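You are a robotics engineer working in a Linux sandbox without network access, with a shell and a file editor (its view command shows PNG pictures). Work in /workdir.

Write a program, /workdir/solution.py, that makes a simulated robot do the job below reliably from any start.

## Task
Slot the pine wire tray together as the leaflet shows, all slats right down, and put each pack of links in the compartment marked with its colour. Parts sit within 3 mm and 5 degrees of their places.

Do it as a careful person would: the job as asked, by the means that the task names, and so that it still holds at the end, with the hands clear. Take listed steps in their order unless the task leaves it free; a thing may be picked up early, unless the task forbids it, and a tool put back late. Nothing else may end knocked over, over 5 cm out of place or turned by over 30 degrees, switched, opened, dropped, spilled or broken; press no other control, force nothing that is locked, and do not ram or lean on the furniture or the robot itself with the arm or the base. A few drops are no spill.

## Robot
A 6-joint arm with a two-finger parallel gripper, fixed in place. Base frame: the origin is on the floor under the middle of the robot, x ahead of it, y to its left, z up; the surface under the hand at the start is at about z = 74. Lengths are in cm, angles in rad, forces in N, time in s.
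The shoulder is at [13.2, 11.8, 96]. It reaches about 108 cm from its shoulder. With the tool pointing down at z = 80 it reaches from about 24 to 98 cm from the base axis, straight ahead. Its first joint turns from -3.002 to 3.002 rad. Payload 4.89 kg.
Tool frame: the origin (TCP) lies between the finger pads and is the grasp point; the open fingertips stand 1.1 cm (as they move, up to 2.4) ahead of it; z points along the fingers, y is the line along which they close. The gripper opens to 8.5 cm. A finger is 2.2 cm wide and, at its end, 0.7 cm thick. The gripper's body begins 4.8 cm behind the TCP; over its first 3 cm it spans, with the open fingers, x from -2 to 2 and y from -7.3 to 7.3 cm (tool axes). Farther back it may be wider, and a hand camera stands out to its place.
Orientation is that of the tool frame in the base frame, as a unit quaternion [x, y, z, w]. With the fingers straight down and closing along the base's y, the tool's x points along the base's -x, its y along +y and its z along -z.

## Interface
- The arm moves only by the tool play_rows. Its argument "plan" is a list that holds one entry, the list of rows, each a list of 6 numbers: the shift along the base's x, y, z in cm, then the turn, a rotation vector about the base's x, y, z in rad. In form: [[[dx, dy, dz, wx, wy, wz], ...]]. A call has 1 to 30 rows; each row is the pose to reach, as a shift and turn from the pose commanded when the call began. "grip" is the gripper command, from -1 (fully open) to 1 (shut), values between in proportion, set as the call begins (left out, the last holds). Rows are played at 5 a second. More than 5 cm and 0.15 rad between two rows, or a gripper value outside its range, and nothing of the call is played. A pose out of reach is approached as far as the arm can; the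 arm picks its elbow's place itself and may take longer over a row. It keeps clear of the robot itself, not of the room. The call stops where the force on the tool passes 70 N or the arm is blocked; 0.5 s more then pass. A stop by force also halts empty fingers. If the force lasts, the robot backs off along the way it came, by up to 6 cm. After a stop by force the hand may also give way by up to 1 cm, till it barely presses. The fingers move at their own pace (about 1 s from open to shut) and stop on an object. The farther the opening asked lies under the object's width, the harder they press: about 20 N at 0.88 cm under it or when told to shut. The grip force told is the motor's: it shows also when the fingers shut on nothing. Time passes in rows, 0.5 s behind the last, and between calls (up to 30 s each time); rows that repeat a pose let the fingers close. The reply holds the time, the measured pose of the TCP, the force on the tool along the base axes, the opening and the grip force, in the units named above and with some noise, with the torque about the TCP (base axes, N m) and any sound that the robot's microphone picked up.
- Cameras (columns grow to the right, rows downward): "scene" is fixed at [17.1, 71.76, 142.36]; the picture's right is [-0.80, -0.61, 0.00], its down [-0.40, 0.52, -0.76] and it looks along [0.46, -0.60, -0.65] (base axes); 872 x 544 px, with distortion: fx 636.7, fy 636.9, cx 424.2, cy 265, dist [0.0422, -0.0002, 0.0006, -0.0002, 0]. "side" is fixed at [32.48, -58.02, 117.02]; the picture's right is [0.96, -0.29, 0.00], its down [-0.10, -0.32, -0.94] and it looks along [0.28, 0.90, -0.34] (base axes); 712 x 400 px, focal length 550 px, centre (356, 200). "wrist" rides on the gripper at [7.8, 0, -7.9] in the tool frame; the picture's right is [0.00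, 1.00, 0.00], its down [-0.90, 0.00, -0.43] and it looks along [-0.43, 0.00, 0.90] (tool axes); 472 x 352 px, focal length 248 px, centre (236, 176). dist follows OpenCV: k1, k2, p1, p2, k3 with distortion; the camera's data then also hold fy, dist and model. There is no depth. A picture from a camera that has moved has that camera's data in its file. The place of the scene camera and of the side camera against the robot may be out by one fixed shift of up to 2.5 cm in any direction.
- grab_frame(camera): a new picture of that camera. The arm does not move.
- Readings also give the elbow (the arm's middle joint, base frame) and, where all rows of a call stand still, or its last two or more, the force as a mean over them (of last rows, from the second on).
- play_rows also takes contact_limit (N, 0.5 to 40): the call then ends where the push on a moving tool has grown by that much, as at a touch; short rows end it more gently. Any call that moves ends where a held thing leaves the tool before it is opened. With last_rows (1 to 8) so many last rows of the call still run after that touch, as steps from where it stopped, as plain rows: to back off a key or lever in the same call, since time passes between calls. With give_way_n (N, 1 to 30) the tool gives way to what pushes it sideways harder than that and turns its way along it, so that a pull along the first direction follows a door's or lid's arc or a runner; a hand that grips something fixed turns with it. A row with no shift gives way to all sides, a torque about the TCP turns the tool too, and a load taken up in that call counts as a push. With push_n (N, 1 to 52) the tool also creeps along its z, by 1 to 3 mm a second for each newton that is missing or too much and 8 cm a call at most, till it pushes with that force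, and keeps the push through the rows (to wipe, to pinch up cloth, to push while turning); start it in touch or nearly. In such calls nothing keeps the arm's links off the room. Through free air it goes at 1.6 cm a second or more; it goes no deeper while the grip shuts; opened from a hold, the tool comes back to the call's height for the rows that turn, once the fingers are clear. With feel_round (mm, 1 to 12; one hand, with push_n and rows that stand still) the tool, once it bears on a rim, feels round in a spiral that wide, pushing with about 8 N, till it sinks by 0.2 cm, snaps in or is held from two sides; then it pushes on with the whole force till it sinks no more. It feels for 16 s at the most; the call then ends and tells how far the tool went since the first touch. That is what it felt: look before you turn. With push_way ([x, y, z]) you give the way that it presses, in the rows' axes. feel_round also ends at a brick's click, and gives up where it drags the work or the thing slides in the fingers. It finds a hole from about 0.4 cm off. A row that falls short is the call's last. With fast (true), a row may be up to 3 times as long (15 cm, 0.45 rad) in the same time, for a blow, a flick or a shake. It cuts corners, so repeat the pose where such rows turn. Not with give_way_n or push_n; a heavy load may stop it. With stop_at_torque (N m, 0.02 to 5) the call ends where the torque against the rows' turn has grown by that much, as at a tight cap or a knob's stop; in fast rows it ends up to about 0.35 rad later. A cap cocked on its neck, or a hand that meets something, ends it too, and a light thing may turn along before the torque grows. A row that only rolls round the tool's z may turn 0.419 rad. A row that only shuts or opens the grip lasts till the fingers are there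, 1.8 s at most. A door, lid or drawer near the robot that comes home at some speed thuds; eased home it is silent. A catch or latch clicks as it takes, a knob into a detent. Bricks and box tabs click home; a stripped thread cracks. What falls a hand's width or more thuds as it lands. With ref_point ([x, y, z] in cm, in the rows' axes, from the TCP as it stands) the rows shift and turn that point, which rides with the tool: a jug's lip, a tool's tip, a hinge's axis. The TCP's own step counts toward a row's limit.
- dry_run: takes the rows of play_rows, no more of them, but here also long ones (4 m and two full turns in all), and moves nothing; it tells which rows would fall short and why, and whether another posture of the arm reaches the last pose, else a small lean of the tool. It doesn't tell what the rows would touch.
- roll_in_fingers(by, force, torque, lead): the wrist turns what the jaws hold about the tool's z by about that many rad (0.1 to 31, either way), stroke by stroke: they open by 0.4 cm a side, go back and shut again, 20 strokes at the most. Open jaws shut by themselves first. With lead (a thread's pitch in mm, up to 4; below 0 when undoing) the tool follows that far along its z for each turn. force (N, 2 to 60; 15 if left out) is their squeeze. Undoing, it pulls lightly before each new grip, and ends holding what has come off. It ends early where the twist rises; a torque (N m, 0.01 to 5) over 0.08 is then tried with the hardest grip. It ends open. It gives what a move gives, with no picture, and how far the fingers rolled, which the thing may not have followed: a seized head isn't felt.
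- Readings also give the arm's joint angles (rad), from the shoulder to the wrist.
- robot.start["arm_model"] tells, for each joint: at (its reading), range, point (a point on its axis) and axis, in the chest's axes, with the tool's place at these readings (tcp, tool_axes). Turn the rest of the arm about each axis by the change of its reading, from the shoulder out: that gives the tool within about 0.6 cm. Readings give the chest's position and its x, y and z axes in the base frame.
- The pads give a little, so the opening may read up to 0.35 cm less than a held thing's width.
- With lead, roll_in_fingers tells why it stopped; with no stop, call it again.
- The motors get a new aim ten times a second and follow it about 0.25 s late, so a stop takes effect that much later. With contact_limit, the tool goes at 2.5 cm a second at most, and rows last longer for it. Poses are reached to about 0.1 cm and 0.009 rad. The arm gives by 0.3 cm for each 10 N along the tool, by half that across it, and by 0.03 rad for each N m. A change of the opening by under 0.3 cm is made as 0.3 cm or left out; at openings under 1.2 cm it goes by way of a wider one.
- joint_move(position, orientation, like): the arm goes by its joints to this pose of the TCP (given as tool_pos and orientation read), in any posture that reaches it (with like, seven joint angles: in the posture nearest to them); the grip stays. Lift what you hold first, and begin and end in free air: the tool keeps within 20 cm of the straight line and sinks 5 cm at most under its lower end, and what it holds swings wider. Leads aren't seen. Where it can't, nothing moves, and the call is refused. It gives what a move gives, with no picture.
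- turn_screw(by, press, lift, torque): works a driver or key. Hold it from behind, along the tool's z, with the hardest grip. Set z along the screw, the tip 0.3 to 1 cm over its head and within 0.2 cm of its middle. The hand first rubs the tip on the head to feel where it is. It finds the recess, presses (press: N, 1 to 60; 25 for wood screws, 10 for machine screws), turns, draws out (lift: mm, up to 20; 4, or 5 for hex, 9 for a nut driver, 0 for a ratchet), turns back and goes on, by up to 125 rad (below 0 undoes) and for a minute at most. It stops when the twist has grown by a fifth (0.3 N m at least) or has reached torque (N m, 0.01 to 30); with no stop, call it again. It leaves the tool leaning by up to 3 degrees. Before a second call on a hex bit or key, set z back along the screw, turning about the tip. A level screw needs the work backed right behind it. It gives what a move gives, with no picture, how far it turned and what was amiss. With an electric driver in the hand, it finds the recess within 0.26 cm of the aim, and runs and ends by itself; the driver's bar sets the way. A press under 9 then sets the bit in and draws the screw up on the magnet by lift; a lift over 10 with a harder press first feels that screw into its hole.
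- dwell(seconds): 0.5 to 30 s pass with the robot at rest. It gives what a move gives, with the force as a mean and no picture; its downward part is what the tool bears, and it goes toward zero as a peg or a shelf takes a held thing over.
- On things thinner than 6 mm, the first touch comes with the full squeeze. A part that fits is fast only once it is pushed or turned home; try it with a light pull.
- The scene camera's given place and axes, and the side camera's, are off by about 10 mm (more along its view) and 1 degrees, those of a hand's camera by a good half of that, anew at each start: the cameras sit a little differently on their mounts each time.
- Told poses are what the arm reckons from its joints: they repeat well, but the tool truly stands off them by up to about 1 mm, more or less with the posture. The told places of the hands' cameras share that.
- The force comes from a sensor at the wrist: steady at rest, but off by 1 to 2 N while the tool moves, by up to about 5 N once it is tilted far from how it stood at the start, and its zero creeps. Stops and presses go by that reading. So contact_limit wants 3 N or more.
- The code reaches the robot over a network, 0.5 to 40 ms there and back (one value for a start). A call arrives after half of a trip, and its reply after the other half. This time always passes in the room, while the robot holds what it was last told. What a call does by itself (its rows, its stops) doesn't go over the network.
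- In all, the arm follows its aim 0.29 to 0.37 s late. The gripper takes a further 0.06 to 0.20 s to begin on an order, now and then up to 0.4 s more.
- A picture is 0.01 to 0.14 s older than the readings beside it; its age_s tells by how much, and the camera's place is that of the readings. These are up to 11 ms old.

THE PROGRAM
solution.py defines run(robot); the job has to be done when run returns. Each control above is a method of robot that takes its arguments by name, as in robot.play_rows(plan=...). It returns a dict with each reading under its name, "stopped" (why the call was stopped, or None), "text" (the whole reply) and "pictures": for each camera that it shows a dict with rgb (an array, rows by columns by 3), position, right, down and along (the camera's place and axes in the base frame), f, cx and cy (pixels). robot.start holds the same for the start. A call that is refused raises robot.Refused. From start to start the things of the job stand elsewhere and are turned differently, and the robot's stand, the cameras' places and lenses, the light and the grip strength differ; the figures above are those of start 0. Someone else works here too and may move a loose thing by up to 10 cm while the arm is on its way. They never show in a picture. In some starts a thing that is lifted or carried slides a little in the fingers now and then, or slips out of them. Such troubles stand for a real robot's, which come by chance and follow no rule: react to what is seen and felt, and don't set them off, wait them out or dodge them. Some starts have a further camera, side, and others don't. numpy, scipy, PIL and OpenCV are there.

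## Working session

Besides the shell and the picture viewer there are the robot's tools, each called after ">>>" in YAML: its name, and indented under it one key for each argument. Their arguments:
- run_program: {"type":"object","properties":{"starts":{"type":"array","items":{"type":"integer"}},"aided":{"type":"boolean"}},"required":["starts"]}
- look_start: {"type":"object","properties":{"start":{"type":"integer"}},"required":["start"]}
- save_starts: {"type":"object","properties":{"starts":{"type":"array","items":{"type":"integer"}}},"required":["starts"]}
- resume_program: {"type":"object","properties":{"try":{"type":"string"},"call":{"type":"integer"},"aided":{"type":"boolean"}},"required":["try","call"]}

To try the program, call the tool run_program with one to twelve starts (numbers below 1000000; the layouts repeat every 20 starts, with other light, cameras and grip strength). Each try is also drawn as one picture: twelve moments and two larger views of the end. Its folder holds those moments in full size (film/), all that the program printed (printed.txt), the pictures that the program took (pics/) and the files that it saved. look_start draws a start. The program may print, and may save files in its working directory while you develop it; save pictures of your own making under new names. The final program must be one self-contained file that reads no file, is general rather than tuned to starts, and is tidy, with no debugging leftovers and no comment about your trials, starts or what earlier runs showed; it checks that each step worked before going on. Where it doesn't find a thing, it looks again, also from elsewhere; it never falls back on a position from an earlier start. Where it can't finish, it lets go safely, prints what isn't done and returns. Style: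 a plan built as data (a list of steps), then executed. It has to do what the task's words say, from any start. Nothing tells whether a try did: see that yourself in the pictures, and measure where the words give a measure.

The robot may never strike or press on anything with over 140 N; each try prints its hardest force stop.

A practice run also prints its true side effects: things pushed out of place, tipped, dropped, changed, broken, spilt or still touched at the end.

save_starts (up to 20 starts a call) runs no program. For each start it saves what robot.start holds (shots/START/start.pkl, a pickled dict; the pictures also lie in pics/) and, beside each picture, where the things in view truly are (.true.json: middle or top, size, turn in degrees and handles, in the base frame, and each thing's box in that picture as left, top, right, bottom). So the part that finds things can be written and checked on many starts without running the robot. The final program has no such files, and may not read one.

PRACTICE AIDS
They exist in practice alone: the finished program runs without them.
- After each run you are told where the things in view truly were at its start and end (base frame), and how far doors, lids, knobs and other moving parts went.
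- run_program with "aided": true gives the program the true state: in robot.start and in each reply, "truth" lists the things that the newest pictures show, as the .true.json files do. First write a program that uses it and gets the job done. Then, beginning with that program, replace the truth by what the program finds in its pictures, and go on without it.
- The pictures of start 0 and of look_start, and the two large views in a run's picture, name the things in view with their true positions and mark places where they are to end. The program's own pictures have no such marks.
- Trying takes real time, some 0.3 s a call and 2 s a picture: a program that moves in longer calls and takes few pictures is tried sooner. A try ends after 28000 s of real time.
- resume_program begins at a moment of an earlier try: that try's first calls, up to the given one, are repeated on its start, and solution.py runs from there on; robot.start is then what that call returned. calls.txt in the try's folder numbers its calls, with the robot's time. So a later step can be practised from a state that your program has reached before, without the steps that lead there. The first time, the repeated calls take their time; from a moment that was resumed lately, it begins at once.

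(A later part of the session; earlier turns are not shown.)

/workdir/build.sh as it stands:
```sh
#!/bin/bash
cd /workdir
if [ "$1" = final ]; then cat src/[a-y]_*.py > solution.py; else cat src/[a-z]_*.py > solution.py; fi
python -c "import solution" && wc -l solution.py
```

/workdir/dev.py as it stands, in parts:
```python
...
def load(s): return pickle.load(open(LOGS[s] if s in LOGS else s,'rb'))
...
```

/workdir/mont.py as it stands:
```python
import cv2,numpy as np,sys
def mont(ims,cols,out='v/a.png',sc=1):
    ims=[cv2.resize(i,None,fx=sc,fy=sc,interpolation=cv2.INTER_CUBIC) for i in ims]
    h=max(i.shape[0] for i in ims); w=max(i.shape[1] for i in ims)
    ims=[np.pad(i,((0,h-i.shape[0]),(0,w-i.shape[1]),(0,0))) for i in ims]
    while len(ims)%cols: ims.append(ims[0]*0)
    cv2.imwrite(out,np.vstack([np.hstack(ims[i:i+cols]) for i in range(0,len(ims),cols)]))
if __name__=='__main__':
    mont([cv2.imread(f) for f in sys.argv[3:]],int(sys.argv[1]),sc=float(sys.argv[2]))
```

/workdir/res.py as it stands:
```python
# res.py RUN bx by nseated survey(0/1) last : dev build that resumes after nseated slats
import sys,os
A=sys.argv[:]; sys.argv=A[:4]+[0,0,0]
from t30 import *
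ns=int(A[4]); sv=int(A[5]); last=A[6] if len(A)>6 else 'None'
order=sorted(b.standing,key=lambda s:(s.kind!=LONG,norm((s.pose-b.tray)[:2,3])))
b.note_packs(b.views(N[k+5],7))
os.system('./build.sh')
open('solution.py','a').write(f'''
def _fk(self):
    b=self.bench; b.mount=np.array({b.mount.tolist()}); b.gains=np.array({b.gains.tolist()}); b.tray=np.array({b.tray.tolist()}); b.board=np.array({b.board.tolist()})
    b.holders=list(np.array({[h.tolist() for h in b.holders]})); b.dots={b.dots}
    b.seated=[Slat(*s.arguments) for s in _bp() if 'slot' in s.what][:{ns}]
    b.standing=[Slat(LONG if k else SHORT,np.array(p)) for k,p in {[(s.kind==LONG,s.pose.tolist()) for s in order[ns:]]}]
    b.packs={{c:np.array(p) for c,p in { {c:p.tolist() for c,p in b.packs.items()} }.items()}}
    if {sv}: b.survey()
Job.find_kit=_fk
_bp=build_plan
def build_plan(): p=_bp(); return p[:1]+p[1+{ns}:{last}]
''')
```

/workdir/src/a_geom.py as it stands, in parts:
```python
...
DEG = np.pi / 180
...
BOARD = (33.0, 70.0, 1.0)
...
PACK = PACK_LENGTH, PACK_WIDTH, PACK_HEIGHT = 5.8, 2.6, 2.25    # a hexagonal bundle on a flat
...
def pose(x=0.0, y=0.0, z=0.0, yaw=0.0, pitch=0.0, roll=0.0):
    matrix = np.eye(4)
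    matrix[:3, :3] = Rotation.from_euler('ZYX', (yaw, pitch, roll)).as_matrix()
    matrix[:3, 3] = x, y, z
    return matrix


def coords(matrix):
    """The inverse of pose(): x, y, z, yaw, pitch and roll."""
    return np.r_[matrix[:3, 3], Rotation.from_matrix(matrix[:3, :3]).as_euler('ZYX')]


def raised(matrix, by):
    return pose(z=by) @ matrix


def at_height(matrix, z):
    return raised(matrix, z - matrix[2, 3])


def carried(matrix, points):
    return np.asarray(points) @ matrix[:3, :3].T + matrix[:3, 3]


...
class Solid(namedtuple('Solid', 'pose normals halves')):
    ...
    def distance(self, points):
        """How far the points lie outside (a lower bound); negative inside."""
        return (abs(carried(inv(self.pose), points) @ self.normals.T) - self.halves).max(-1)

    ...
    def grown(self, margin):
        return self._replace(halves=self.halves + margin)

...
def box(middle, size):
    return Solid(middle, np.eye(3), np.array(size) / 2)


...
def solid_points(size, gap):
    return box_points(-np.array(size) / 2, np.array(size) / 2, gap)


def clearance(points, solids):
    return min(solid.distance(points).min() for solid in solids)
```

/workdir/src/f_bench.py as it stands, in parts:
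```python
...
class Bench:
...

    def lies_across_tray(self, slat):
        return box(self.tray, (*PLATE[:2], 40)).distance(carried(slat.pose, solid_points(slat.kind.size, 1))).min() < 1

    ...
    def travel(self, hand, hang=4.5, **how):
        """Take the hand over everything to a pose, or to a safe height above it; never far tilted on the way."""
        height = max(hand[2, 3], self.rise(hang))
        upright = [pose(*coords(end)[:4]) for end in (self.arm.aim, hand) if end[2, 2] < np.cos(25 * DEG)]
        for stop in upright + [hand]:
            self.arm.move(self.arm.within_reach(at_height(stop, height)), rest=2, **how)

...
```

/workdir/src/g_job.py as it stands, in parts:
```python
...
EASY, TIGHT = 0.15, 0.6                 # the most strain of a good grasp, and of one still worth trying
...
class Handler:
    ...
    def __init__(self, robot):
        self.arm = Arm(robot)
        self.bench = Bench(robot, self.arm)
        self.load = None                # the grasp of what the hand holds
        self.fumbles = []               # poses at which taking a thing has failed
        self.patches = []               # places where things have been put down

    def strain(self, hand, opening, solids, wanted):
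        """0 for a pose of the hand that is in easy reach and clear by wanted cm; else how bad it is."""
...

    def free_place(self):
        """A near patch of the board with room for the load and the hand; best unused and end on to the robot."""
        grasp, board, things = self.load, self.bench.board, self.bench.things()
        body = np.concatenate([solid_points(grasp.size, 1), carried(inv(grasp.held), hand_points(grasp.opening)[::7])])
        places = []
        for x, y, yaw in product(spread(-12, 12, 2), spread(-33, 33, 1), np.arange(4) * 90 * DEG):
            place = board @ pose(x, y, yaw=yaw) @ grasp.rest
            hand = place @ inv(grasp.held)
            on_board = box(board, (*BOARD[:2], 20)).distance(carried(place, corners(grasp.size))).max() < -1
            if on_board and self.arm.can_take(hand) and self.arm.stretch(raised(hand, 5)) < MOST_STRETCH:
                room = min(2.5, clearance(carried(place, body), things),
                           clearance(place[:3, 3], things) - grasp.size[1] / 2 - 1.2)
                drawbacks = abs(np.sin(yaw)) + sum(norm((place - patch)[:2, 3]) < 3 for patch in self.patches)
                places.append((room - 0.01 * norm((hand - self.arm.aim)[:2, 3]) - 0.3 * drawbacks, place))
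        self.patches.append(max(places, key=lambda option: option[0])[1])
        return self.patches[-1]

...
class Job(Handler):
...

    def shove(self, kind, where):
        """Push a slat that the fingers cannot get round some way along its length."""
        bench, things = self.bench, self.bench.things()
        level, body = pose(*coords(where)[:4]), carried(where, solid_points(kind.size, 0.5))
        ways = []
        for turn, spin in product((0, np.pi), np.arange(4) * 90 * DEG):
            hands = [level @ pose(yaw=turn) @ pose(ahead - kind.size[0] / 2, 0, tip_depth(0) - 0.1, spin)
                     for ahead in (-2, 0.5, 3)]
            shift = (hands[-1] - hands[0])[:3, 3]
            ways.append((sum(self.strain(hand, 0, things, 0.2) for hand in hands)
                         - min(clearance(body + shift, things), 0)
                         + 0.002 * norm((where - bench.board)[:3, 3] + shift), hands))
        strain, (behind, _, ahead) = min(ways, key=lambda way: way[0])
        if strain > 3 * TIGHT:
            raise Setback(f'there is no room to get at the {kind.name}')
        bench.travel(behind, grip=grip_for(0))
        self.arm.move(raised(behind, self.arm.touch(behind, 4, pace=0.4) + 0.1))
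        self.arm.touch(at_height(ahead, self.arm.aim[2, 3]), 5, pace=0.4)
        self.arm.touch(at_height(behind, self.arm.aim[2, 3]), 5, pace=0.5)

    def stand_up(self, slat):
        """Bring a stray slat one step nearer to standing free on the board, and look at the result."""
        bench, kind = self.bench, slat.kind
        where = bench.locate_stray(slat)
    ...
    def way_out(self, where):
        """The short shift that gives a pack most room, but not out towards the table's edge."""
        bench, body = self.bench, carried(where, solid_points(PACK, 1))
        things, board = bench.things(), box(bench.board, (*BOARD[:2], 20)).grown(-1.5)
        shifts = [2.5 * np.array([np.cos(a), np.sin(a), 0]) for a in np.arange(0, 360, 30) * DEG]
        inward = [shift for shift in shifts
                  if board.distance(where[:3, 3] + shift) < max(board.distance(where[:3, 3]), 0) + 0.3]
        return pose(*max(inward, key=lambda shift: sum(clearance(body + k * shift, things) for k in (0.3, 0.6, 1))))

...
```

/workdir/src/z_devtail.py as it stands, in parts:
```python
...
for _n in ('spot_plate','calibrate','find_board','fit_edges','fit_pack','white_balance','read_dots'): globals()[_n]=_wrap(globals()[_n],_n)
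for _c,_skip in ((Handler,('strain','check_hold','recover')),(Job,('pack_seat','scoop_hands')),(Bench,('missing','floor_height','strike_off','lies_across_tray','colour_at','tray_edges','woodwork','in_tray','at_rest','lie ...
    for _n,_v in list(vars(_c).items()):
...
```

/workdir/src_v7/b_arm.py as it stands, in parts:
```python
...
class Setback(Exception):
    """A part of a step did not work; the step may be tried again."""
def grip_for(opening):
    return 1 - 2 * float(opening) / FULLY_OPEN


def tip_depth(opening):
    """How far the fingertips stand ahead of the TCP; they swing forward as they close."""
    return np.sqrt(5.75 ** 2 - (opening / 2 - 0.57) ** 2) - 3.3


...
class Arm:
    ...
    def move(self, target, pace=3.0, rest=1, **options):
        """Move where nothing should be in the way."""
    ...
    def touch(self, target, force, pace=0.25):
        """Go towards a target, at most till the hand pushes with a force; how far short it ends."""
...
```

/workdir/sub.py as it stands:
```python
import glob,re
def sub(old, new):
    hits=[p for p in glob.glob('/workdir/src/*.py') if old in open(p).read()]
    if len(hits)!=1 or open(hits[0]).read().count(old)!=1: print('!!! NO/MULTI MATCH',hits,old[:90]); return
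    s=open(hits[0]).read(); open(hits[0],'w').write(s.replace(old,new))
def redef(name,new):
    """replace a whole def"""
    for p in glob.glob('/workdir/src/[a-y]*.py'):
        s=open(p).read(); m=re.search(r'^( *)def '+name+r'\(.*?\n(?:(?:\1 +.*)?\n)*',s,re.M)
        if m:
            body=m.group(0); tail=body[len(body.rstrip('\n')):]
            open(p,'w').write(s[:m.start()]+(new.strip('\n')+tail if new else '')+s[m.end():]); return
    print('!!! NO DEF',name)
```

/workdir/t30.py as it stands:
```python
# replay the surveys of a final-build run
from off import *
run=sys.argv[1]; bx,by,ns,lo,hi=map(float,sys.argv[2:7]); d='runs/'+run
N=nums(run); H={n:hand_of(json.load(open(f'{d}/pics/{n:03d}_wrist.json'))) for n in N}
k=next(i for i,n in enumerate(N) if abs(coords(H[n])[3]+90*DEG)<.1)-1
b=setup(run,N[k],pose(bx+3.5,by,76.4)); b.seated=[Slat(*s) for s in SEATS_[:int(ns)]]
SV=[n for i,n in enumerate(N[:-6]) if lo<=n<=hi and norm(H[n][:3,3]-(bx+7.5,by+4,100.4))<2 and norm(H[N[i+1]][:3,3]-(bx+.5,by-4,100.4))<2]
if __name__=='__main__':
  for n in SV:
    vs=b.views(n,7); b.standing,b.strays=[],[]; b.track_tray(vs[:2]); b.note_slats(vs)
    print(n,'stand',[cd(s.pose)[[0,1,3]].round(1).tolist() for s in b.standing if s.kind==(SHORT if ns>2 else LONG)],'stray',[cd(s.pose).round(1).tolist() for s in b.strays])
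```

View /workdir/runs/044_start1736/film.png

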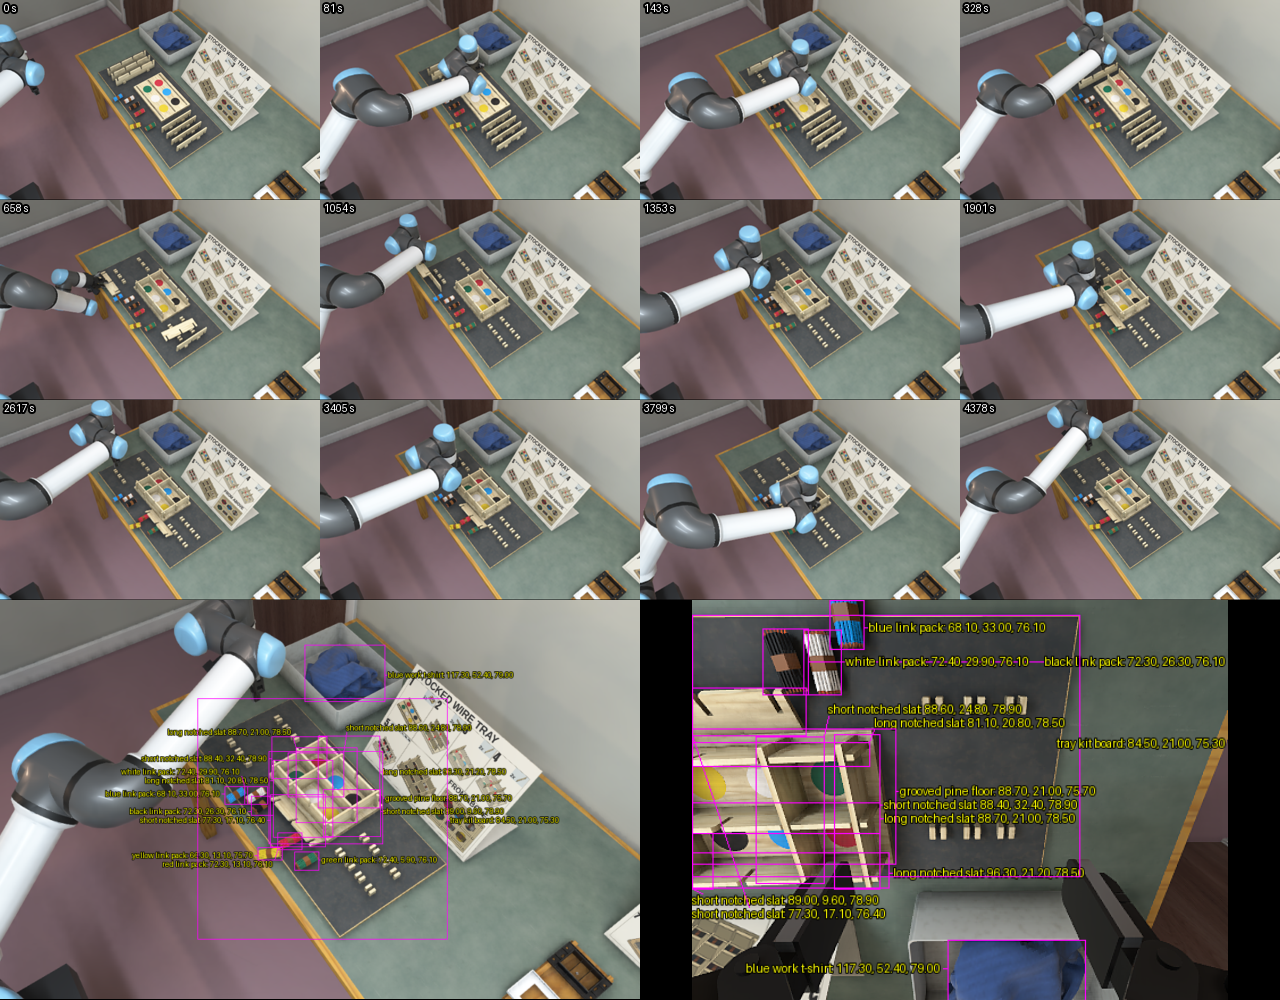

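```bash
cd /workdir && rm runs/044_start1736/log.pkl; cat > ed11.py <<'E'
from sub import *
redef('shove','''    def shove(self, kind, where):
        """Push a slat that the fingers cannot get round some way along its length, to a new place on the board."""
        bench, things = self.bench, self.bench.things()
        level, body = pose(*coords(where)[:4]), carried(where, solid_points(kind.size, 0.5))
        ways = []
        for turn, spin in product((0, np.pi), np.arange(4) * 90 * DEG):
            hands = [level @ pose(yaw=turn) @ pose(ahead - kind.size[0] / 2, 0, tip_depth(0) - 0.1, spin)
                     for ahead in (-2, 0.5, 3)]
            shift = (hands[-1] - hands[0])[:3, 3]
            end = pose(*shift) @ where
            ways.append((sum(self.strain(hand, 0, things, 0.2) for hand in hands)
                         - min(clearance(body + shift, things), 0) + 0.4 * self.times_used(end)
                         + 0.002 * norm((end - bench.board)[:3, 3])
                         + 0.3 * max(bench.overhang(end) - bench.overhang(where), 0), hands))
        strain, (behind, _, ahead) = min(ways, key=lambda way: way[0])
        if strain > 3 * TIGHT:
            raise Setback(f'there is no room to get at the {kind.name}')
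        self.patches.append(where)
        bench.travel(behind, grip=grip_for(0))
        self.arm.move(raised(behind, self.arm.touch(behind, 4, pace=0.4) + 0.1))
        self.arm.touch(at_height(ahead, self.arm.aim[2, 3]), 5, pace=0.4)
        self.arm.touch(at_height(behind, self.arm.aim[2, 3]), 5, pace=0.5)
''')
sub("""                drawbacks = abs(np.sin(yaw)) + sum(norm((place - patch)[:2, 3]) < 3 for patch in self.patches)
""","""                drawbacks = abs(np.sin(yaw)) + self.times_used(place)
""")
sub("""    def free_place(self):
""","""    def times_used(self, place):
        return sum(norm((place - patch)[:2, 3]) < 3 for patch in self.patches)

    def free_place(self):
""")
sub("# places where things have been put down","# places where things have been put down or shoved from")
sub("""    def lies_across_tray(self, slat):
""","""    def overhang(self, where):
        \"\"\"How far a thing's middle lies outside the part of the board that is safely far from its edges.\"\"\"
        return max(box(self.board, (*BOARD[:2], 40)).distance(where[:3, 3]) + 1.5, 0)

    def lies_across_tray(self, slat):
""")
sub("""        bench, body = self.bench, carried(where, solid_points(PACK, 1))
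        things, board = bench.things(), box(bench.board, (*BOARD[:2], 20)).grown(-1.5)
""","""        bench, things, body = self.bench, self.bench.things(), carried(where, solid_points(PACK, 1))
""")
sub("""        inward = [shift for shift in shifts
                  if board.distance(where[:3, 3] + shift) < max(board.distance(where[:3, 3]), 0) + 0.3]
""","""        inward = [shift for shift in shifts if bench.overhang(pose(*shift) @ where) < bench.overhang(where) + 0.3]
""")
sub("(Handler,('strain',","(Handler,('times_used','strain',")
sub("(Bench,('missing',","(Bench,('overhang','missing',")
E
python ed11.py; grep -A8 INJECT runs/044_start1736/out.txt | grep "t=" | tail -2 | cut -c1-80; grep -E " 12[0-9][0-9]\.[0-9] s" runs/044_start1736/calls.txt | head -3;  grep -A14 INJECT runs/044_start1736/out.txt | tail -7 | cut -c1-80
```

```text
      #366 t=797.5 <85.03 23.00 94.81|-0.3 5.0 -0.5> F[-1.1, 0.4, -0.2] M[-0.06,
      #367 t=798.9 <88.82 23.98 100.26|0.1 0.0 0.0> F[-1.1, 0.3, 0.3] M[-0.06, -
529 1200.6 s play_rows
530 1202.2 s play_rows
531 1204.6 s play_rows
PRINT slot in the right inner short slat: DROP
      #541 t=1228.5 <77.49 33.64 87.35|-90.3 -0.1 0.4> F[-1.0, 0.7, -0.5] M[-0.0
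>> survey
      #542 t=1230.1 <77.47 33.61 94.85|-90.3 -0.1 0.4> F[-1.3, 0.8, -0.1] M[-0.0
      #543 t=1233.7 <88.79 23.94 100.30|-0.2 -0.2 0.3> F[-1.6, 0.8, -0.3] M[-0.1
      #544 pic 127 wrist TRUTH short notched slat [88.1, 24.7, 78.9] yaw -90.0 t
      #545 t=1235.3 <85.01 16.84 100.32|-0.2 -0.2 0.3> F[-0.9, 1.0, -0.3] M[-0.1
```

```bash
cd /workdir && grep -E " 1230\.1 s" runs/044_start1736/calls.txt; python res.py 044_start1736 84.5 21 6 1 8; echo "ATTEMPTS=3" >> solution.py
```

```text
542 1230.1 s play_rows
1758 solution.py
```

>>> resume_program:
  try: "044_start1736"
  call: 542
  aided: true

```text
start 1736: the program ran to its end; ended at 2216 s after 393 calls; force stops 0; side effects: none; picture: runs/045_start1736/film.png
truly, at the start (base frame, cm): long notched slat middle [84.5, 41.0, 77.9], turned 0.0 degrees; long notched slat middle [84.5, 45.5, 77.9], turned 0.0 degrees; long notched slat middle [84.5, 50.0, 77.9], turned 0.0 degrees; short notched slat middle [84.5, 3.0, 77.5], turned -90.0 degrees; short notched slat middle [84.5, -1.0, 77.5], turned -90.0 degrees; short notched slat middle [84.5, -5.0, 77.5], turned -90.0 degrees; short notched slat middle [84.5, -9.0, 77.5], turned -90.0 degrees; red link pack middle [72.5, 18.5, 76.1], turned 0.0 degrees; blue link pack middle [68.1, 33.0, 76.1], turned -177.0 degrees; black link pack middle [72.5, 23.5, 76.1], turned 0.0 degrees; green link pack middle [72.5, 8.5, 76.1], turned 0.0 degrees; white link pack middle [72.5, 28.5, 76.1], turned 0.0 degrees; yellow link pack middle [66.8, 13.3, 75.8], turned -25.0 degrees
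truly, at the end (base frame, cm): long notched slat middle [96.1, 21.1, 78.5], turned 91.0 degrees; long notched slat middle [88.5, 21.0, 78.5], turned -89.0 degrees; long notched slat middle [80.9, 20.8, 78.5], turned 91.0 degrees; short notched slat middle [88.7, 9.6, 78.9], turned -89.0 degrees; short notched slat middle [88.2, 32.4, 78.9], turned -89.0 degrees; short notched slat middle [88.4, 24.8, 78.9], turned -89.0 degrees; short notched slat middle [77.2, 4.9, 76.5], turned -177.0 degrees; red link pack middle [72.4, 15.9, 76.1], turned -1.0 degrees; blue link pack middle [68.1, 33.0, 76.1], turned -177.0 degrees; black link pack middle [72.5, 23.5, 76.1], turned 0.0 degrees; green link pack middle [72.4, 7.2, 76.1], turned -2.0 degrees; white link pack middle [72.5, 28.5, 76.1], turned 0.0 degrees; yellow link pack middle [66.7, 13.3, 75.8], turned -26.0 degrees; grooved pine floor middle [88.5, 21.0, 75.7], turned -89.0 degrees; tray kit board middle [84.5, 21.0, 75.3], turned -90.0 degrees; blue work t-shirt middle [117.3, 52.4, 79.0], its own corners (two of the hem, then the upper outer ends) [[127.2, 48.1, 74.6], [124.0, 49.9, 74.5], [127.1, 56.4, 77.4], [127.0, 54.9, 74.8]], the middle of its top edge [111.5, 54.6, 82.2], 12% lying open
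right inner short slat: the fingers did not close on it as they should
right inner short slat: no short slat was found standing free
Not done: right inner short slat
sim t 2216.0 pics 151 real 1167
```

```bash
cd /workdir && grep -E "INJECT|= locate_stray|= lay_over|>> scoop|>> shove|!! (slot|scoop)" runs/045_start1736/out.txt | cut -c1-110 | head -50
```

```text
   = locate_stray <76.53 26.90 76.57|-89.8 -0.2 -122.3>
>> shove short slat <76.53 26.90 76.57|-89.8 -0.2 -122.3>
   = locate_stray <76.53 22.74 76.46|-90.3 0.5 -124.0>
>> shove short slat <76.53 22.74 76.46|-90.3 0.5 -124.0>
   = locate_stray <76.54 18.44 76.56|-90.4 -0.2 -123.3>
>> shove short slat <76.54 18.44 76.56|-90.4 -0.2 -123.3>
   = locate_stray <76.61 14.31 76.51|90.2 -0.3 122.3>
>> shove short slat <76.61 14.31 76.51|90.2 -0.3 122.3>
   = locate_stray <76.70 10.06 76.58|-90.1 -0.6 -121.9>
!! slot_slat the fingers did not close on it as they should
   = locate_stray <76.76 9.86 76.46|-90.2 -0.7 -118.6>
!! slot_slat the fingers did not close on it as they should
   = locate_stray <77.09 9.81 76.33|90.8 -0.3 117.9>
>> shove short slat <77.09 9.81 76.33|90.8 -0.3 117.9>
   = locate_stray <77.34 5.59 76.23|-88.7 0.2 -115.5>
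>> shove short slat <77.34 5.59 76.23|-88.7 0.2 -115.5>
   = locate_stray <77.29 4.90 76.28|91.2 0.2 115.3>
>> shove short slat <77.29 4.90 76.28|91.2 0.2 115.3>
   = locate_stray <77.23 4.91 76.35|91.5 0.2 117.0>
>> shove short slat <77.23 4.91 76.35|91.5 0.2 117.0>
   = locate_stray <77.24 4.81 76.37|92.0 0.5 116.2>
>> shove short slat <77.24 4.81 76.37|92.0 0.5 116.2>
   = locate_stray <77.20 4.84 76.29|92.0 -0.1 116.3>
>> shove short slat <77.20 4.84 76.29|92.0 -0.1 116.3>
!! slot_slat no short slat was found standing free
```

```bash
cd /workdir; ls runs | tail -3; grep -vE "^(>>|   =) (approach|pick|reach_in|close_on|find_stray|carry|survey|slot|insert|take|stand_up|find_board)|>> (choose|locate)|= fit_edges|pic |grip': -1.0|^!! (pick|stand|take|ins|slot|reach)|packs|standing|strays" runs/045_start1736/out.txt | sed -n '/76.70 10.06/,/77.23 4.91/p' | cut -c1-215 | head -60; grep "= choose_grasp" runs/045_start1736/out.txt | cut -c18-25 | tr '\n' ' '
cat > t35.py <<'E'
from dev import *
L=load('runs/045_start1736/log.pkl'); I=[i for i,o in enumerate(L) if o['tag']=='locate_stray']
mont([L[i]['pictures']['wrist']['rgb'][...,::-1] for i in [I[21],I[22],I[23],I[-4],I[-3],I[-2]]],3,sc=.95)
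E
python t35.py
```

```text
044_start1738
044_start1739
045_start1736
   = locate_stray <76.70 10.06 76.58|-90.1 -0.6 -121.9>
   = choose_grasp (0.54 ((17.80 0.60 5.00) <-3.80 1.65 -0.29|0.0 0.0 -100.0> <3.80 -0.00 -1.68|0.0 0.0 100.0> 5.03 6.43 <0.00 0.00 0.30|0.0 0.0 90.0> 0.27) <77.32 6.28 78.18|89.9 0.6 21.9> None)
      #149 t=1622.1 <80.53 8.21 89.35|51.5 0.5 17.0> F[-0.7, 1.5, 0.3] M[-0.21, -0.15, 0.08] w6.48 {'grip': -0.51} 
      #150 t=1624.3 <79.02 6.33 87.42|90.0 0.5 21.4> F[-1.1, 1.4, 0.6] M[-0.19, -0.2, 0.14] w6.48 {'grip': -0.51} 
      #151 t=1625.9 <79.01 6.33 82.35|89.9 0.5 21.5> F[-1.4, 1.2, 0.7] M[-0.16, -0.27, 0.15] w6.48 {} 
      #152 t=1628.2 <77.62 6.30 78.83|89.9 0.5 21.5> F[-1.6, 1.7, 0.6] M[-0.22, -0.28, 0.18] w6.48 {'cont': 6} 
      #153 t=1630.1 <77.23 6.29 78.02|89.9 0.3 21.5> F[-1.8, 1.4, 1.8] M[-0.2, -0.28, 0.15] w6.48 {'cont': 4} STOP : the force on the tool chang
      #154 t=1631.1 <77.38 6.33 78.23|89.8 0.4 21.6> F[-1.7, 1.6, 0.5] M[-0.19, -0.27, 0.14] w6.48 {} 
      #155 t=1633.4 <77.32 6.30 79.73|90.3 0.4 21.0> F[-13.0, 0.5, 32.8] M[0.09, -0.29, 0.36] w2.52 {'grip': 1.0} 
>> release 6.43
      #156 t=1637.2 <77.74 6.24 80.52|90.6 0.5 20.1> F[-1.4, 1.2, 0.5] M[-0.16, -0.25, 0.13] w6.44 {'grip': -0.51} 
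      #157 t=1638.8 <79.05 6.36 82.49|90.0 0.4 21.3> F[-1.4, 1.7, 0.3] M[-0.25, -0.24, 0.16] w6.4 {} 
!! close_on the fingers did not close on it as they should
PRINT slot in the right inner short slat: the fingers did not close on it as they should
      #158 t=1640.2 <79.06 6.33 87.37|90.0 0.4 21.3> F[-1.7, 1.7, 0.6] M[-0.22, -0.31, 0.16] w6.4 {} 
      #159 t=1641.8 <79.02 6.36 94.85|90.0 0.4 21.3> F[-1.0, 1.5, 0.8] M[-0.2, -0.2, 0.14] w6.4 {} 
   = locate_stray <76.76 9.86 76.46|-90.2 -0.7 -118.6>
   = choose_grasp (0.46 ((17.80 0.60 5.00) <3.80 -1.65 -0.29|0.0 0.0 100.0> <-3.80 0.00 -1.68|0.0 0.0 -100.0> 5.03 6.43 <0.00 0.00 0.30|0.0 0.0 -90.0> 0.27) <77.29 6.08 78.09|-90.2 -0.7 -18.6> None)
      #184 t=1707.3 <78.72 6.13 87.40|-89.9 -0.8 -18.9> F[-1.6, 1.2, 0.2] M[-0.15, -0.25, 0.13] w6.4 {'grip': -0.51} 
      #185 t=1708.9 <78.73 6.11 82.31|-90.0 -0.9 -18.8> F[-1.1, 1.3, 0.5] M[-0.16, -0.23, 0.15] w6.4 {} 
      #186 t=1711.2 <77.50 6.10 78.78|-90.0 -0.9 -18.8> F[-1.3, 0.7, 0.7] M[-0.09, -0.25, 0.13] w6.4 {'cont': 6} 
      #187 t=1713.0 <77.24 6.12 77.89|-89.9 -0.8 -18.7> F[-0.9, 1.0, 1.0] M[-0.16, -0.18, 0.12] w6.44 {'cont': 4} STOP : the force on the tool chang
      #188 t=1714.0 <77.34 6.05 78.21|-89.9 -0.9 -18.8> F[-1.3, 0.8, 0.0] M[-0.09, -0.21, 0.1] w6.4 {} 
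      #189 t=1716.3 <77.19 6.04 79.54|-89.7 -0.6 -18.9> F[-15.8, 0.8, 31.5] M[-0.15, -0.2, 0.42] w2.52 {'grip': 1.0} 
>> release 6.43
      #190 t=1719.8 <77.34 6.06 80.05|-89.4 -0.5 -18.3> F[-1.2, 1.1, 0.4] M[-0.14, -0.23, 0.12] w6.44 {'grip': -0.51} 
      #191 t=1721.2 <78.78 6.14 82.46|-90.0 -0.7 -19.0> F[-1.1, 1.3, -0.4] M[-0.17, -0.17, 0.14] w6.44 {} 
!! close_on the fingers did not close on it as they should
PRINT slot in the right inner short slat: the fingers did not close on it as they should
      #192 t=1722.6 <78.75 6.16 87.38|-90.0 -0.7 -19.0> F[-1.2, 0.8, -0.5] M[-0.1, -0.17, 0.08] w6.44 {} 
      #193 t=1724.2 <78.77 6.14 94.88|-90.0 -0.7 -19.0> F[-1.3, 1.0, -0.1] M[-0.11, -0.22, 0.09] w6.44 {} 
   = locate_stray <77.09 9.81 76.33|90.8 -0.3 117.9>
   = choose_grasp (0.83 ((17.80 0.60 5.00) <-3.80 1.65 -0.29|0.0 0.0 -100.0> <3.80 -0.00 -1.68|0.0 0.0 100.0> 5.03 6.43 <0.00 0.00 0.30|0.0 0.0 90.0> 0.27) <77.66 6.01 77.90|90.8 -0.3 17.9> None)
>> shove short slat <77.09 9.81 76.33|90.8 -0.3 117.9>
      #218 t=1792.1 <77.01 20.73 87.36|-89.1 -0.2 -0.4> F[-1.0, 0.6, 0.0] M[-0.09, -0.18, 0.08] w0.0 {'grip': 1.0} 
      #219 t=1797.1 <76.97 20.71 78.64|-89.1 -0.2 -0.4> F[-0.6, 0.5, -0.2] M[-0.07, -0.13, 0.07] w0.0 {'cont': 4} 
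      #220 t=1798.1 <76.98 20.71 78.67|-89.1 -0.2 -0.4> F[-0.7, 0.4, 0.0] M[-0.07, -0.14, 0.06] w0.0 {'cont': 4} 
      #221 t=1799.1 <76.96 20.70 78.78|-89.1 -0.2 -0.4> F[-0.8, 0.2, -0.3] M[-0.04, -0.15, 0.05] w0.0 {} 
      #222 t=1802.7 <77.06 15.69 78.75|-89.1 -0.2 -0.4> F[-0.8, 0.7, -0.4] M[-0.09, -0.16, 0.05] w0.0 {'cont': 5} 
      #223 t=1805.9 <76.98 20.73 78.75|-89.1 -0.2 -0.4> F[-0.9, 0.0, -0.1] M[-0.02, -0.18, 0.06] w0.0 {'cont': 5} 
      #224 t=1808.5 <76.98 20.74 94.88|-89.1 -0.2 -0.4> F[-0.2, 0.4, -0.6] M[-0.09, -0.07, 0.04] w0.0 {} 
   = locate_stray <77.34 5.59 76.23|-88.7 0.2 -115.5>
   = choose_grasp (1.01 ((17.80 0.60 5.00) <0.00 1.65 -0.29|0.0 0.0 -100.0> <0.00 -0.00 -1.68|0.0 0.0 100.0> 5.03 6.43 <0.00 0.00 0.30|0.0 0.0 90.0> 0.27) <77.79 5.59 77.85|91.3 -0.2 15.5> None)
>> shove short slat <77.34 5.59 76.23|-88.7 0.2 -115.5>
      #249 t=1874.5 <77.16 16.51 87.39|-88.9 -0.1 -0.4> F[-0.3, 0.4, -0.4] M[-0.04, -0.04, 0.05] w0.0 {'grip': 1.0} 
      #250 t=1879.5 <77.17 16.51 78.92|-88.9 -0.1 -0.4> F[-0.8, 0.9, -0.2] M[-0.14, -0.13, 0.08] w0.0 {'cont': 4} 
      #251 t=1880.7 <77.17 16.49 78.52|-88.9 -0.1 -0.4> F[-0.4, 0.7, -0.1] M[-0.1, -0.08, 0.07] w0.0 {'cont': 4} 
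      #252 t=1881.7 <77.17 16.49 78.63|-88.9 -0.1 -0.4> F[-0.5, 0.4, -0.1] M[-0.06, -0.09, 0.06] w0.0 {} 
      #253 t=1883.5 <77.16 14.92 78.64|-88.9 -0.1 -0.4> F[-0.6, 2.3, -0.4] M[-0.12, -0.06, 0.06] w0.0 {'cont': 5} STOP : the force on the tool chang
      #254 t=1885.4 <77.13 16.47 78.62|-88.9 -0.1 -0.4> F[-0.2, 0.2, -0.4] M[-0.03, -0.03, 0.05] w0.0 {'cont': 5} 
      #255 t=1888.0 <77.10 16.48 94.89|-88.9 -0.1 -0.4> F[-0.5, 0.2, -0.9] M[-0.03, -0.08, 0.03] w0.0 {} 
   = locate_stray <77.29 4.90 76.28|91.2 0.2 115.3>
   = choose_grasp (2.16 ((17.80 0.60 5.00) <0.00 0.97 -0.35|0.0 0.0 -110.0> <0.00 -0.00 -1.03|0.0 0.0 110.0> 4.90 5.60 <0.00 0.00 0.30|0.0 0.0 90.0> 0.24) <77.39 4.90 77.30|91.2 0.2 5.3> None)
>> shove short slat <77.29 4.90 76.28|91.2 0.2 115.3>
      #280 t=1956.8 <77.07 15.81 87.35|1.4 -0.2 -0.3> F[-0.9, 0.5, -0.6] M[-0.09, -0.14, 0.06] w0.0 {'grip': 1.0} 
      #281 t=1961.9 <77.12 15.84 78.61|1.3 -0.2 -0.3> F[-0.5, 1.0, -0.4] M[-0.14, -0.08, 0.07] w0.0 {'cont': 4} 
      #282 t=1962.9 <77.12 15.84 78.63|1.3 -0.2 -0.3> F[-0.6, 0.8, -0.3] M[-0.11, -0.12, 0.08] w0.0 {'cont': 4} 
      #283 t=1963.9 <77.13 15.82 78.76|1.3 -0.2 -0.3> F[-0.7, 0.5, -0.5] M[-0.06, -0.11, 0.05] w0.0 {} 
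      #284 t=1965.3 <77.13 14.91 78.79|1.3 -0.2 -0.3> F[-0.8, 2.0, 0.1] M[-0.12, -0.08, 0.04] w0.0 {'cont': 5} STOP : the force on the tool chang
      #285 t=1966.8 <77.10 15.79 78.76|1.3 -0.2 -0.3> F[-0.7, 0.2, -0.6] M[-0.03, -0.13, 0.06] w0.0 {'cont': 5} 
 (5.34 (  (10.55   (11.07   (3.14 (  (0.54 (  (0.46 (  (0.83 (  (1.01 (  (2.16 (  (2.15 (  (2.29 (  (2.06 ( 
```

View /workdir/v/a.png

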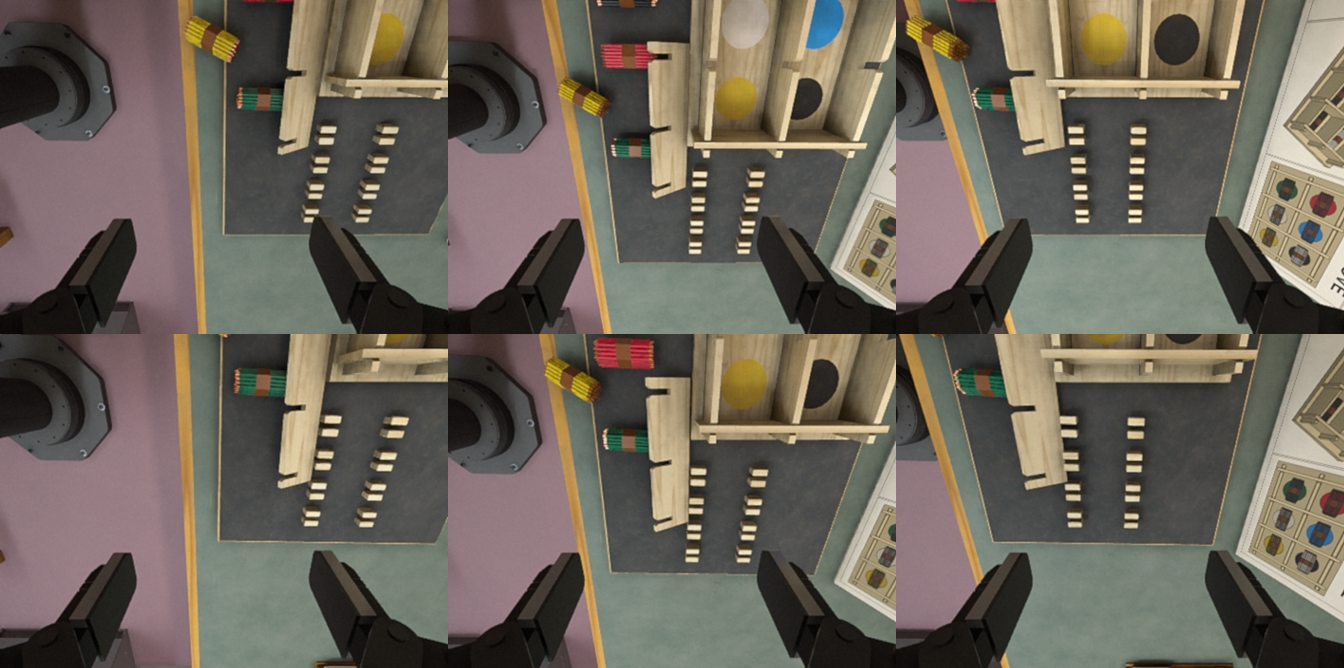

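```bash
cd /workdir && rm -f runs/045_start1736/log.pkl; cat > ed12.py <<'E'
from sub import *
sub("""- bench.overhang(where), 0), hands))
        strain, (behind, _, ahead) = min(""","""- bench.overhang(where), 0), hands, end))
        strain, (behind, _, ahead), end = min(""")
sub("""        self.patches.append(where)
""","""        self.patches += [where, end]
""")
sub("# places where things have been put down or shoved from","# places where things have been put down or shoved")
E
python ed12.py; ./build.sh final; cp solution.py final_046.py; rm -rf src_v8; cp -r src src_v8; awk 'length>120' solution.py; grep -nE "truth|open\(|pickle|DROP" solution.py; python -m pyflakes solution.py 2>&1 | head -3; diff final_039.py solution.py
```

```text
1695 solution.py
python3.13: No module named pyflakes
800a801
>         self.overview = []              # the views of the last survey, till a slat is taken
827a829,832
>     def overhang(self, where):
>         """How far a thing's middle lies outside the part of the board that is safely far from its edges."""
>         return max(box(self.board, (*BOARD[:2], 40)).distance(where[:3, 3]) + 1.5, 0)
> 
922c927
<         self.standing, self.strays, self.upended = [], [], []
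---
>         self.standing, self.strays, self.upended, self.overview = [], [], [], views
937,939c942,956
<                 where = self.find_stray(views, kind, box(raised(self.board, 5), (BOARD[0], BOARD[1] + 10, 12)))
<                 if where is not None:
<                     self.strays.append(Slat(kind, where))
---
>                 self.note_missing_slat(views, kind)
> 
>     def note_missing_slat(self, views, kind):
>         """Seek a slat any way up; it may stand upright after all, against a light background."""
>         where = self.find_stray(views, kind, box(self.board @ pose(-1.5, 0, 5), np.add(BOARD, (3, 10, 11))))
>         if where is None:
>             return
>         top = coords(where @ pose(z=kind.size[2] / 2))
>         upright = at_height(pose(*top[:4]), self.board[2, 3] + kind.size[2] / 2)
>         upright, agreeing = fit_edges(views, slat_edges(kind), upright, FLAT, solids=self.woodwork())
>         off = coords(inv(upright) @ where)
>         if agreeing > 0.4 and abs(off[2]) < 0.5 and norm(off[3:]) < 6 * DEG:
>             self.standing.append(Slat(kind, upright))
>         else:
>             self.strays.append(Slat(kind, where))
967a985
>         self.overview = []
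971d988
<         self.strike_off(slat)
973c990,991
<         views = self.look_at(rough, 20, ((-5, -9), (6, -9), (0, 0), (6, 9), (-5, 9)))
---
>         views = self.overview + self.look_at(rough, 20, ((-5, -9), (6, -9), (0, 0), (6, 9), (-5, 9)))
>         self.strike_off(slat)
1137c1155,1156
<         self.fumbles = []               # poses of the hand at which taking a thing has failed
---
>         self.fumbles = []               # poses at which taking a thing has failed
>         self.patches = []               # places where things have been put down or shoved
1220a1240,1242
>     def times_used(self, place):
>         return sum(norm((place - patch)[:2, 3]) < 3 for patch in self.patches)
> 
1222c1244
<         """The nearest patch of the board with room for the load and the hand; best end on to the table's edge."""
---
>         """A near patch of the board with room for the load and the hand; best unused and end on to the robot."""
1233,1234c1255,1258
<                 places.append((room - 0.01 * norm((hand - self.arm.aim)[:2, 3]) - 0.3 * abs(np.sin(yaw)), place))
<         return max(places, key=lambda option: option[0])[1]
---
>                 drawbacks = abs(np.sin(yaw)) + self.times_used(place)
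>                 places.append((room - 0.01 * norm((hand - self.arm.aim)[:2, 3]) - 0.3 * drawbacks, place))
>         self.patches.append(max(places, key=lambda option: option[0])[1])
>         return self.patches[-1]
1303c1327
<         edges = ([pose(-BOARD[0] / 2, y, yaw=90 * DEG) for y in spread(-30, 30, 2)]
---
>         edges = ([pose(-BOARD[0] / 2, y, yaw=90 * DEG) for y in spread(-32, 32, 2)]
1311c1335
<             return (max(1 - clearance(carried(edge @ flat, body), things), 0)
---
>             return (np.interp(clearance(carried(edge @ flat, body), things), (-0.3, 0, 1), (5, 0.5, 0))
1315c1339
<                     + 0.2 * sum(norm(hands[0] - fumble) < 5 for fumble in self.fumbles))
---
>                     + 0.2 * sum(norm(edge - fumble) < 5 for fumble in self.fumbles))
1317a1342
>         self.fumbles.append(edge)
1324d1348
<         self.fumbles.append(hands[0])
1336c1360
<         """Push a slat that the fingers cannot get round some way along its length."""
---
>         """Push a slat that the fingers cannot get round some way along its length, to a new place on the board."""
1343a1368
>             end = pose(*shift) @ where
1345,1347c1370,1373
<                          - min(clearance(body + shift, things), 0)
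<                          + 0.002 * norm((where - bench.board)[:3, 3] + shift), hands))
<         strain, (behind, _, ahead) = min(ways, key=lambda way: way[0])
---
>                          - min(clearance(body + shift, things), 0) + 0.4 * self.times_used(end)
>                          + 0.002 * norm((end - bench.board)[:3, 3])
>                          + 0.3 * max(bench.overhang(end) - bench.overhang(where), 0), hands, end))
>         strain, (behind, _, ahead), end = min(ways, key=lambda way: way[0])
1349a1376
>         self.patches += [where, end]
1411,1412c1438,1439
<     def insert_slat(self, kind, seat):
<         """Fetch a slat, feel it down into its slot and let go of it."""
---
>     def feel_into_slot(self, kind, seat):
>         """Take the held slat over its seat and work it down; whether it went in."""
1414,1417c1441,1443
<         turned_seat = self.take_slat(kind, seat)
<         self.carry_over(bench.tray @ pose(-1, -1) @ turned_seat)
<         self.gauge_slat(kind, turned_seat)
<         home = self.over_seat(turned_seat)
---
>         self.carry_over(bench.tray @ pose(-1, -1) @ seat)
>         self.gauge_slat(kind, seat)
>         home = self.over_seat(seat)
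1426c1452,1456
<         if proud > 0.3 * kind.travel:
---
>         return proud < 0.3 * kind.travel
> 
>     def insert_slat(self, kind, seat):
>         turned_seat = self.take_slat(kind, seat)
>         if not any(self.feel_into_slot(kind, turned_seat) for _ in range(2)):
1487,1488c1517
<         bench, body = self.bench, carried(where, solid_points(PACK, 1))
<         things, board = bench.things(), box(bench.board, (*BOARD[:2], 20)).grown(-1.5)
---
>         bench, things, body = self.bench, self.bench.things(), carried(where, solid_points(PACK, 1))
1490,1491c1519
<         inward = [shift for shift in shifts
<                   if board.distance(where[:3, 3] + shift) < max(board.distance(where[:3, 3]), 0) + 0.3]
---
>         inward = [shift for shift in shifts if bench.overhang(pose(*shift) @ where) < bench.overhang(where) + 0.3]
```

```bash
cd /workdir && cmp solution.py final_046.py && wc -l solution.py && grep -nE "truth|open\(|pickle|DROP" solution.py; ls
```

```text
1695 solution.py
M.pkl
P.pkl
P37.pkl
Q1.pkl
Q2.pkl
Q3.pkl
R21.pkl
S.pkl
aided2.py
an1.py
an2.py
an3.py
an4.py
an5.py
base.py
build.sh
cal0.npy
cal0.py
chk.py
dev.py
e1.py
e2.py
e3.py
e4.py
e5.py
e_pack_old.py
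ed1.py
ed10.py
ed11.py
ed12.py
ed2.py
ed3.py
ed4.py
ed5.py
ed6.py
ed7.py
ed8.py
ed9.py
exp1.py
exp2.py
exp3.py
exp4.py
exp_head.py
final_026.py
final_034.py
final_037.py
final_039.py
final_044.py
final_046.py
lay.py
lg.sh
lg2.sh
ll.py
lp.py
mk2.py
mk_setup.py
mkres.py
mont.py
o1.txt
o2.txt
off.py
out.txt
pics
rect.py
res.py
runs
shots
show.py
solution.py
src
src_old
src_v2
src_v3
src_v4
src_v5
src_v6
src_v7
src_v8
start0
sub.py
t1.py
t10.py
t11.py
t12.py
t13.py
t14.py
t15.py
t16.py
t17.py
t18.py
t19.py
t2.py
t20.py
t21.py
t22.py
t23.py
t24.py
t25.py
t26.py
t27.py
t28.py
t29.py
t3.py
t30.py
t31.py
t32.py
t33.py
t34.py
t35.py
t36.py
t4.py
t5.py
t6.py
t7.py
t8.py
t9.py
v
```

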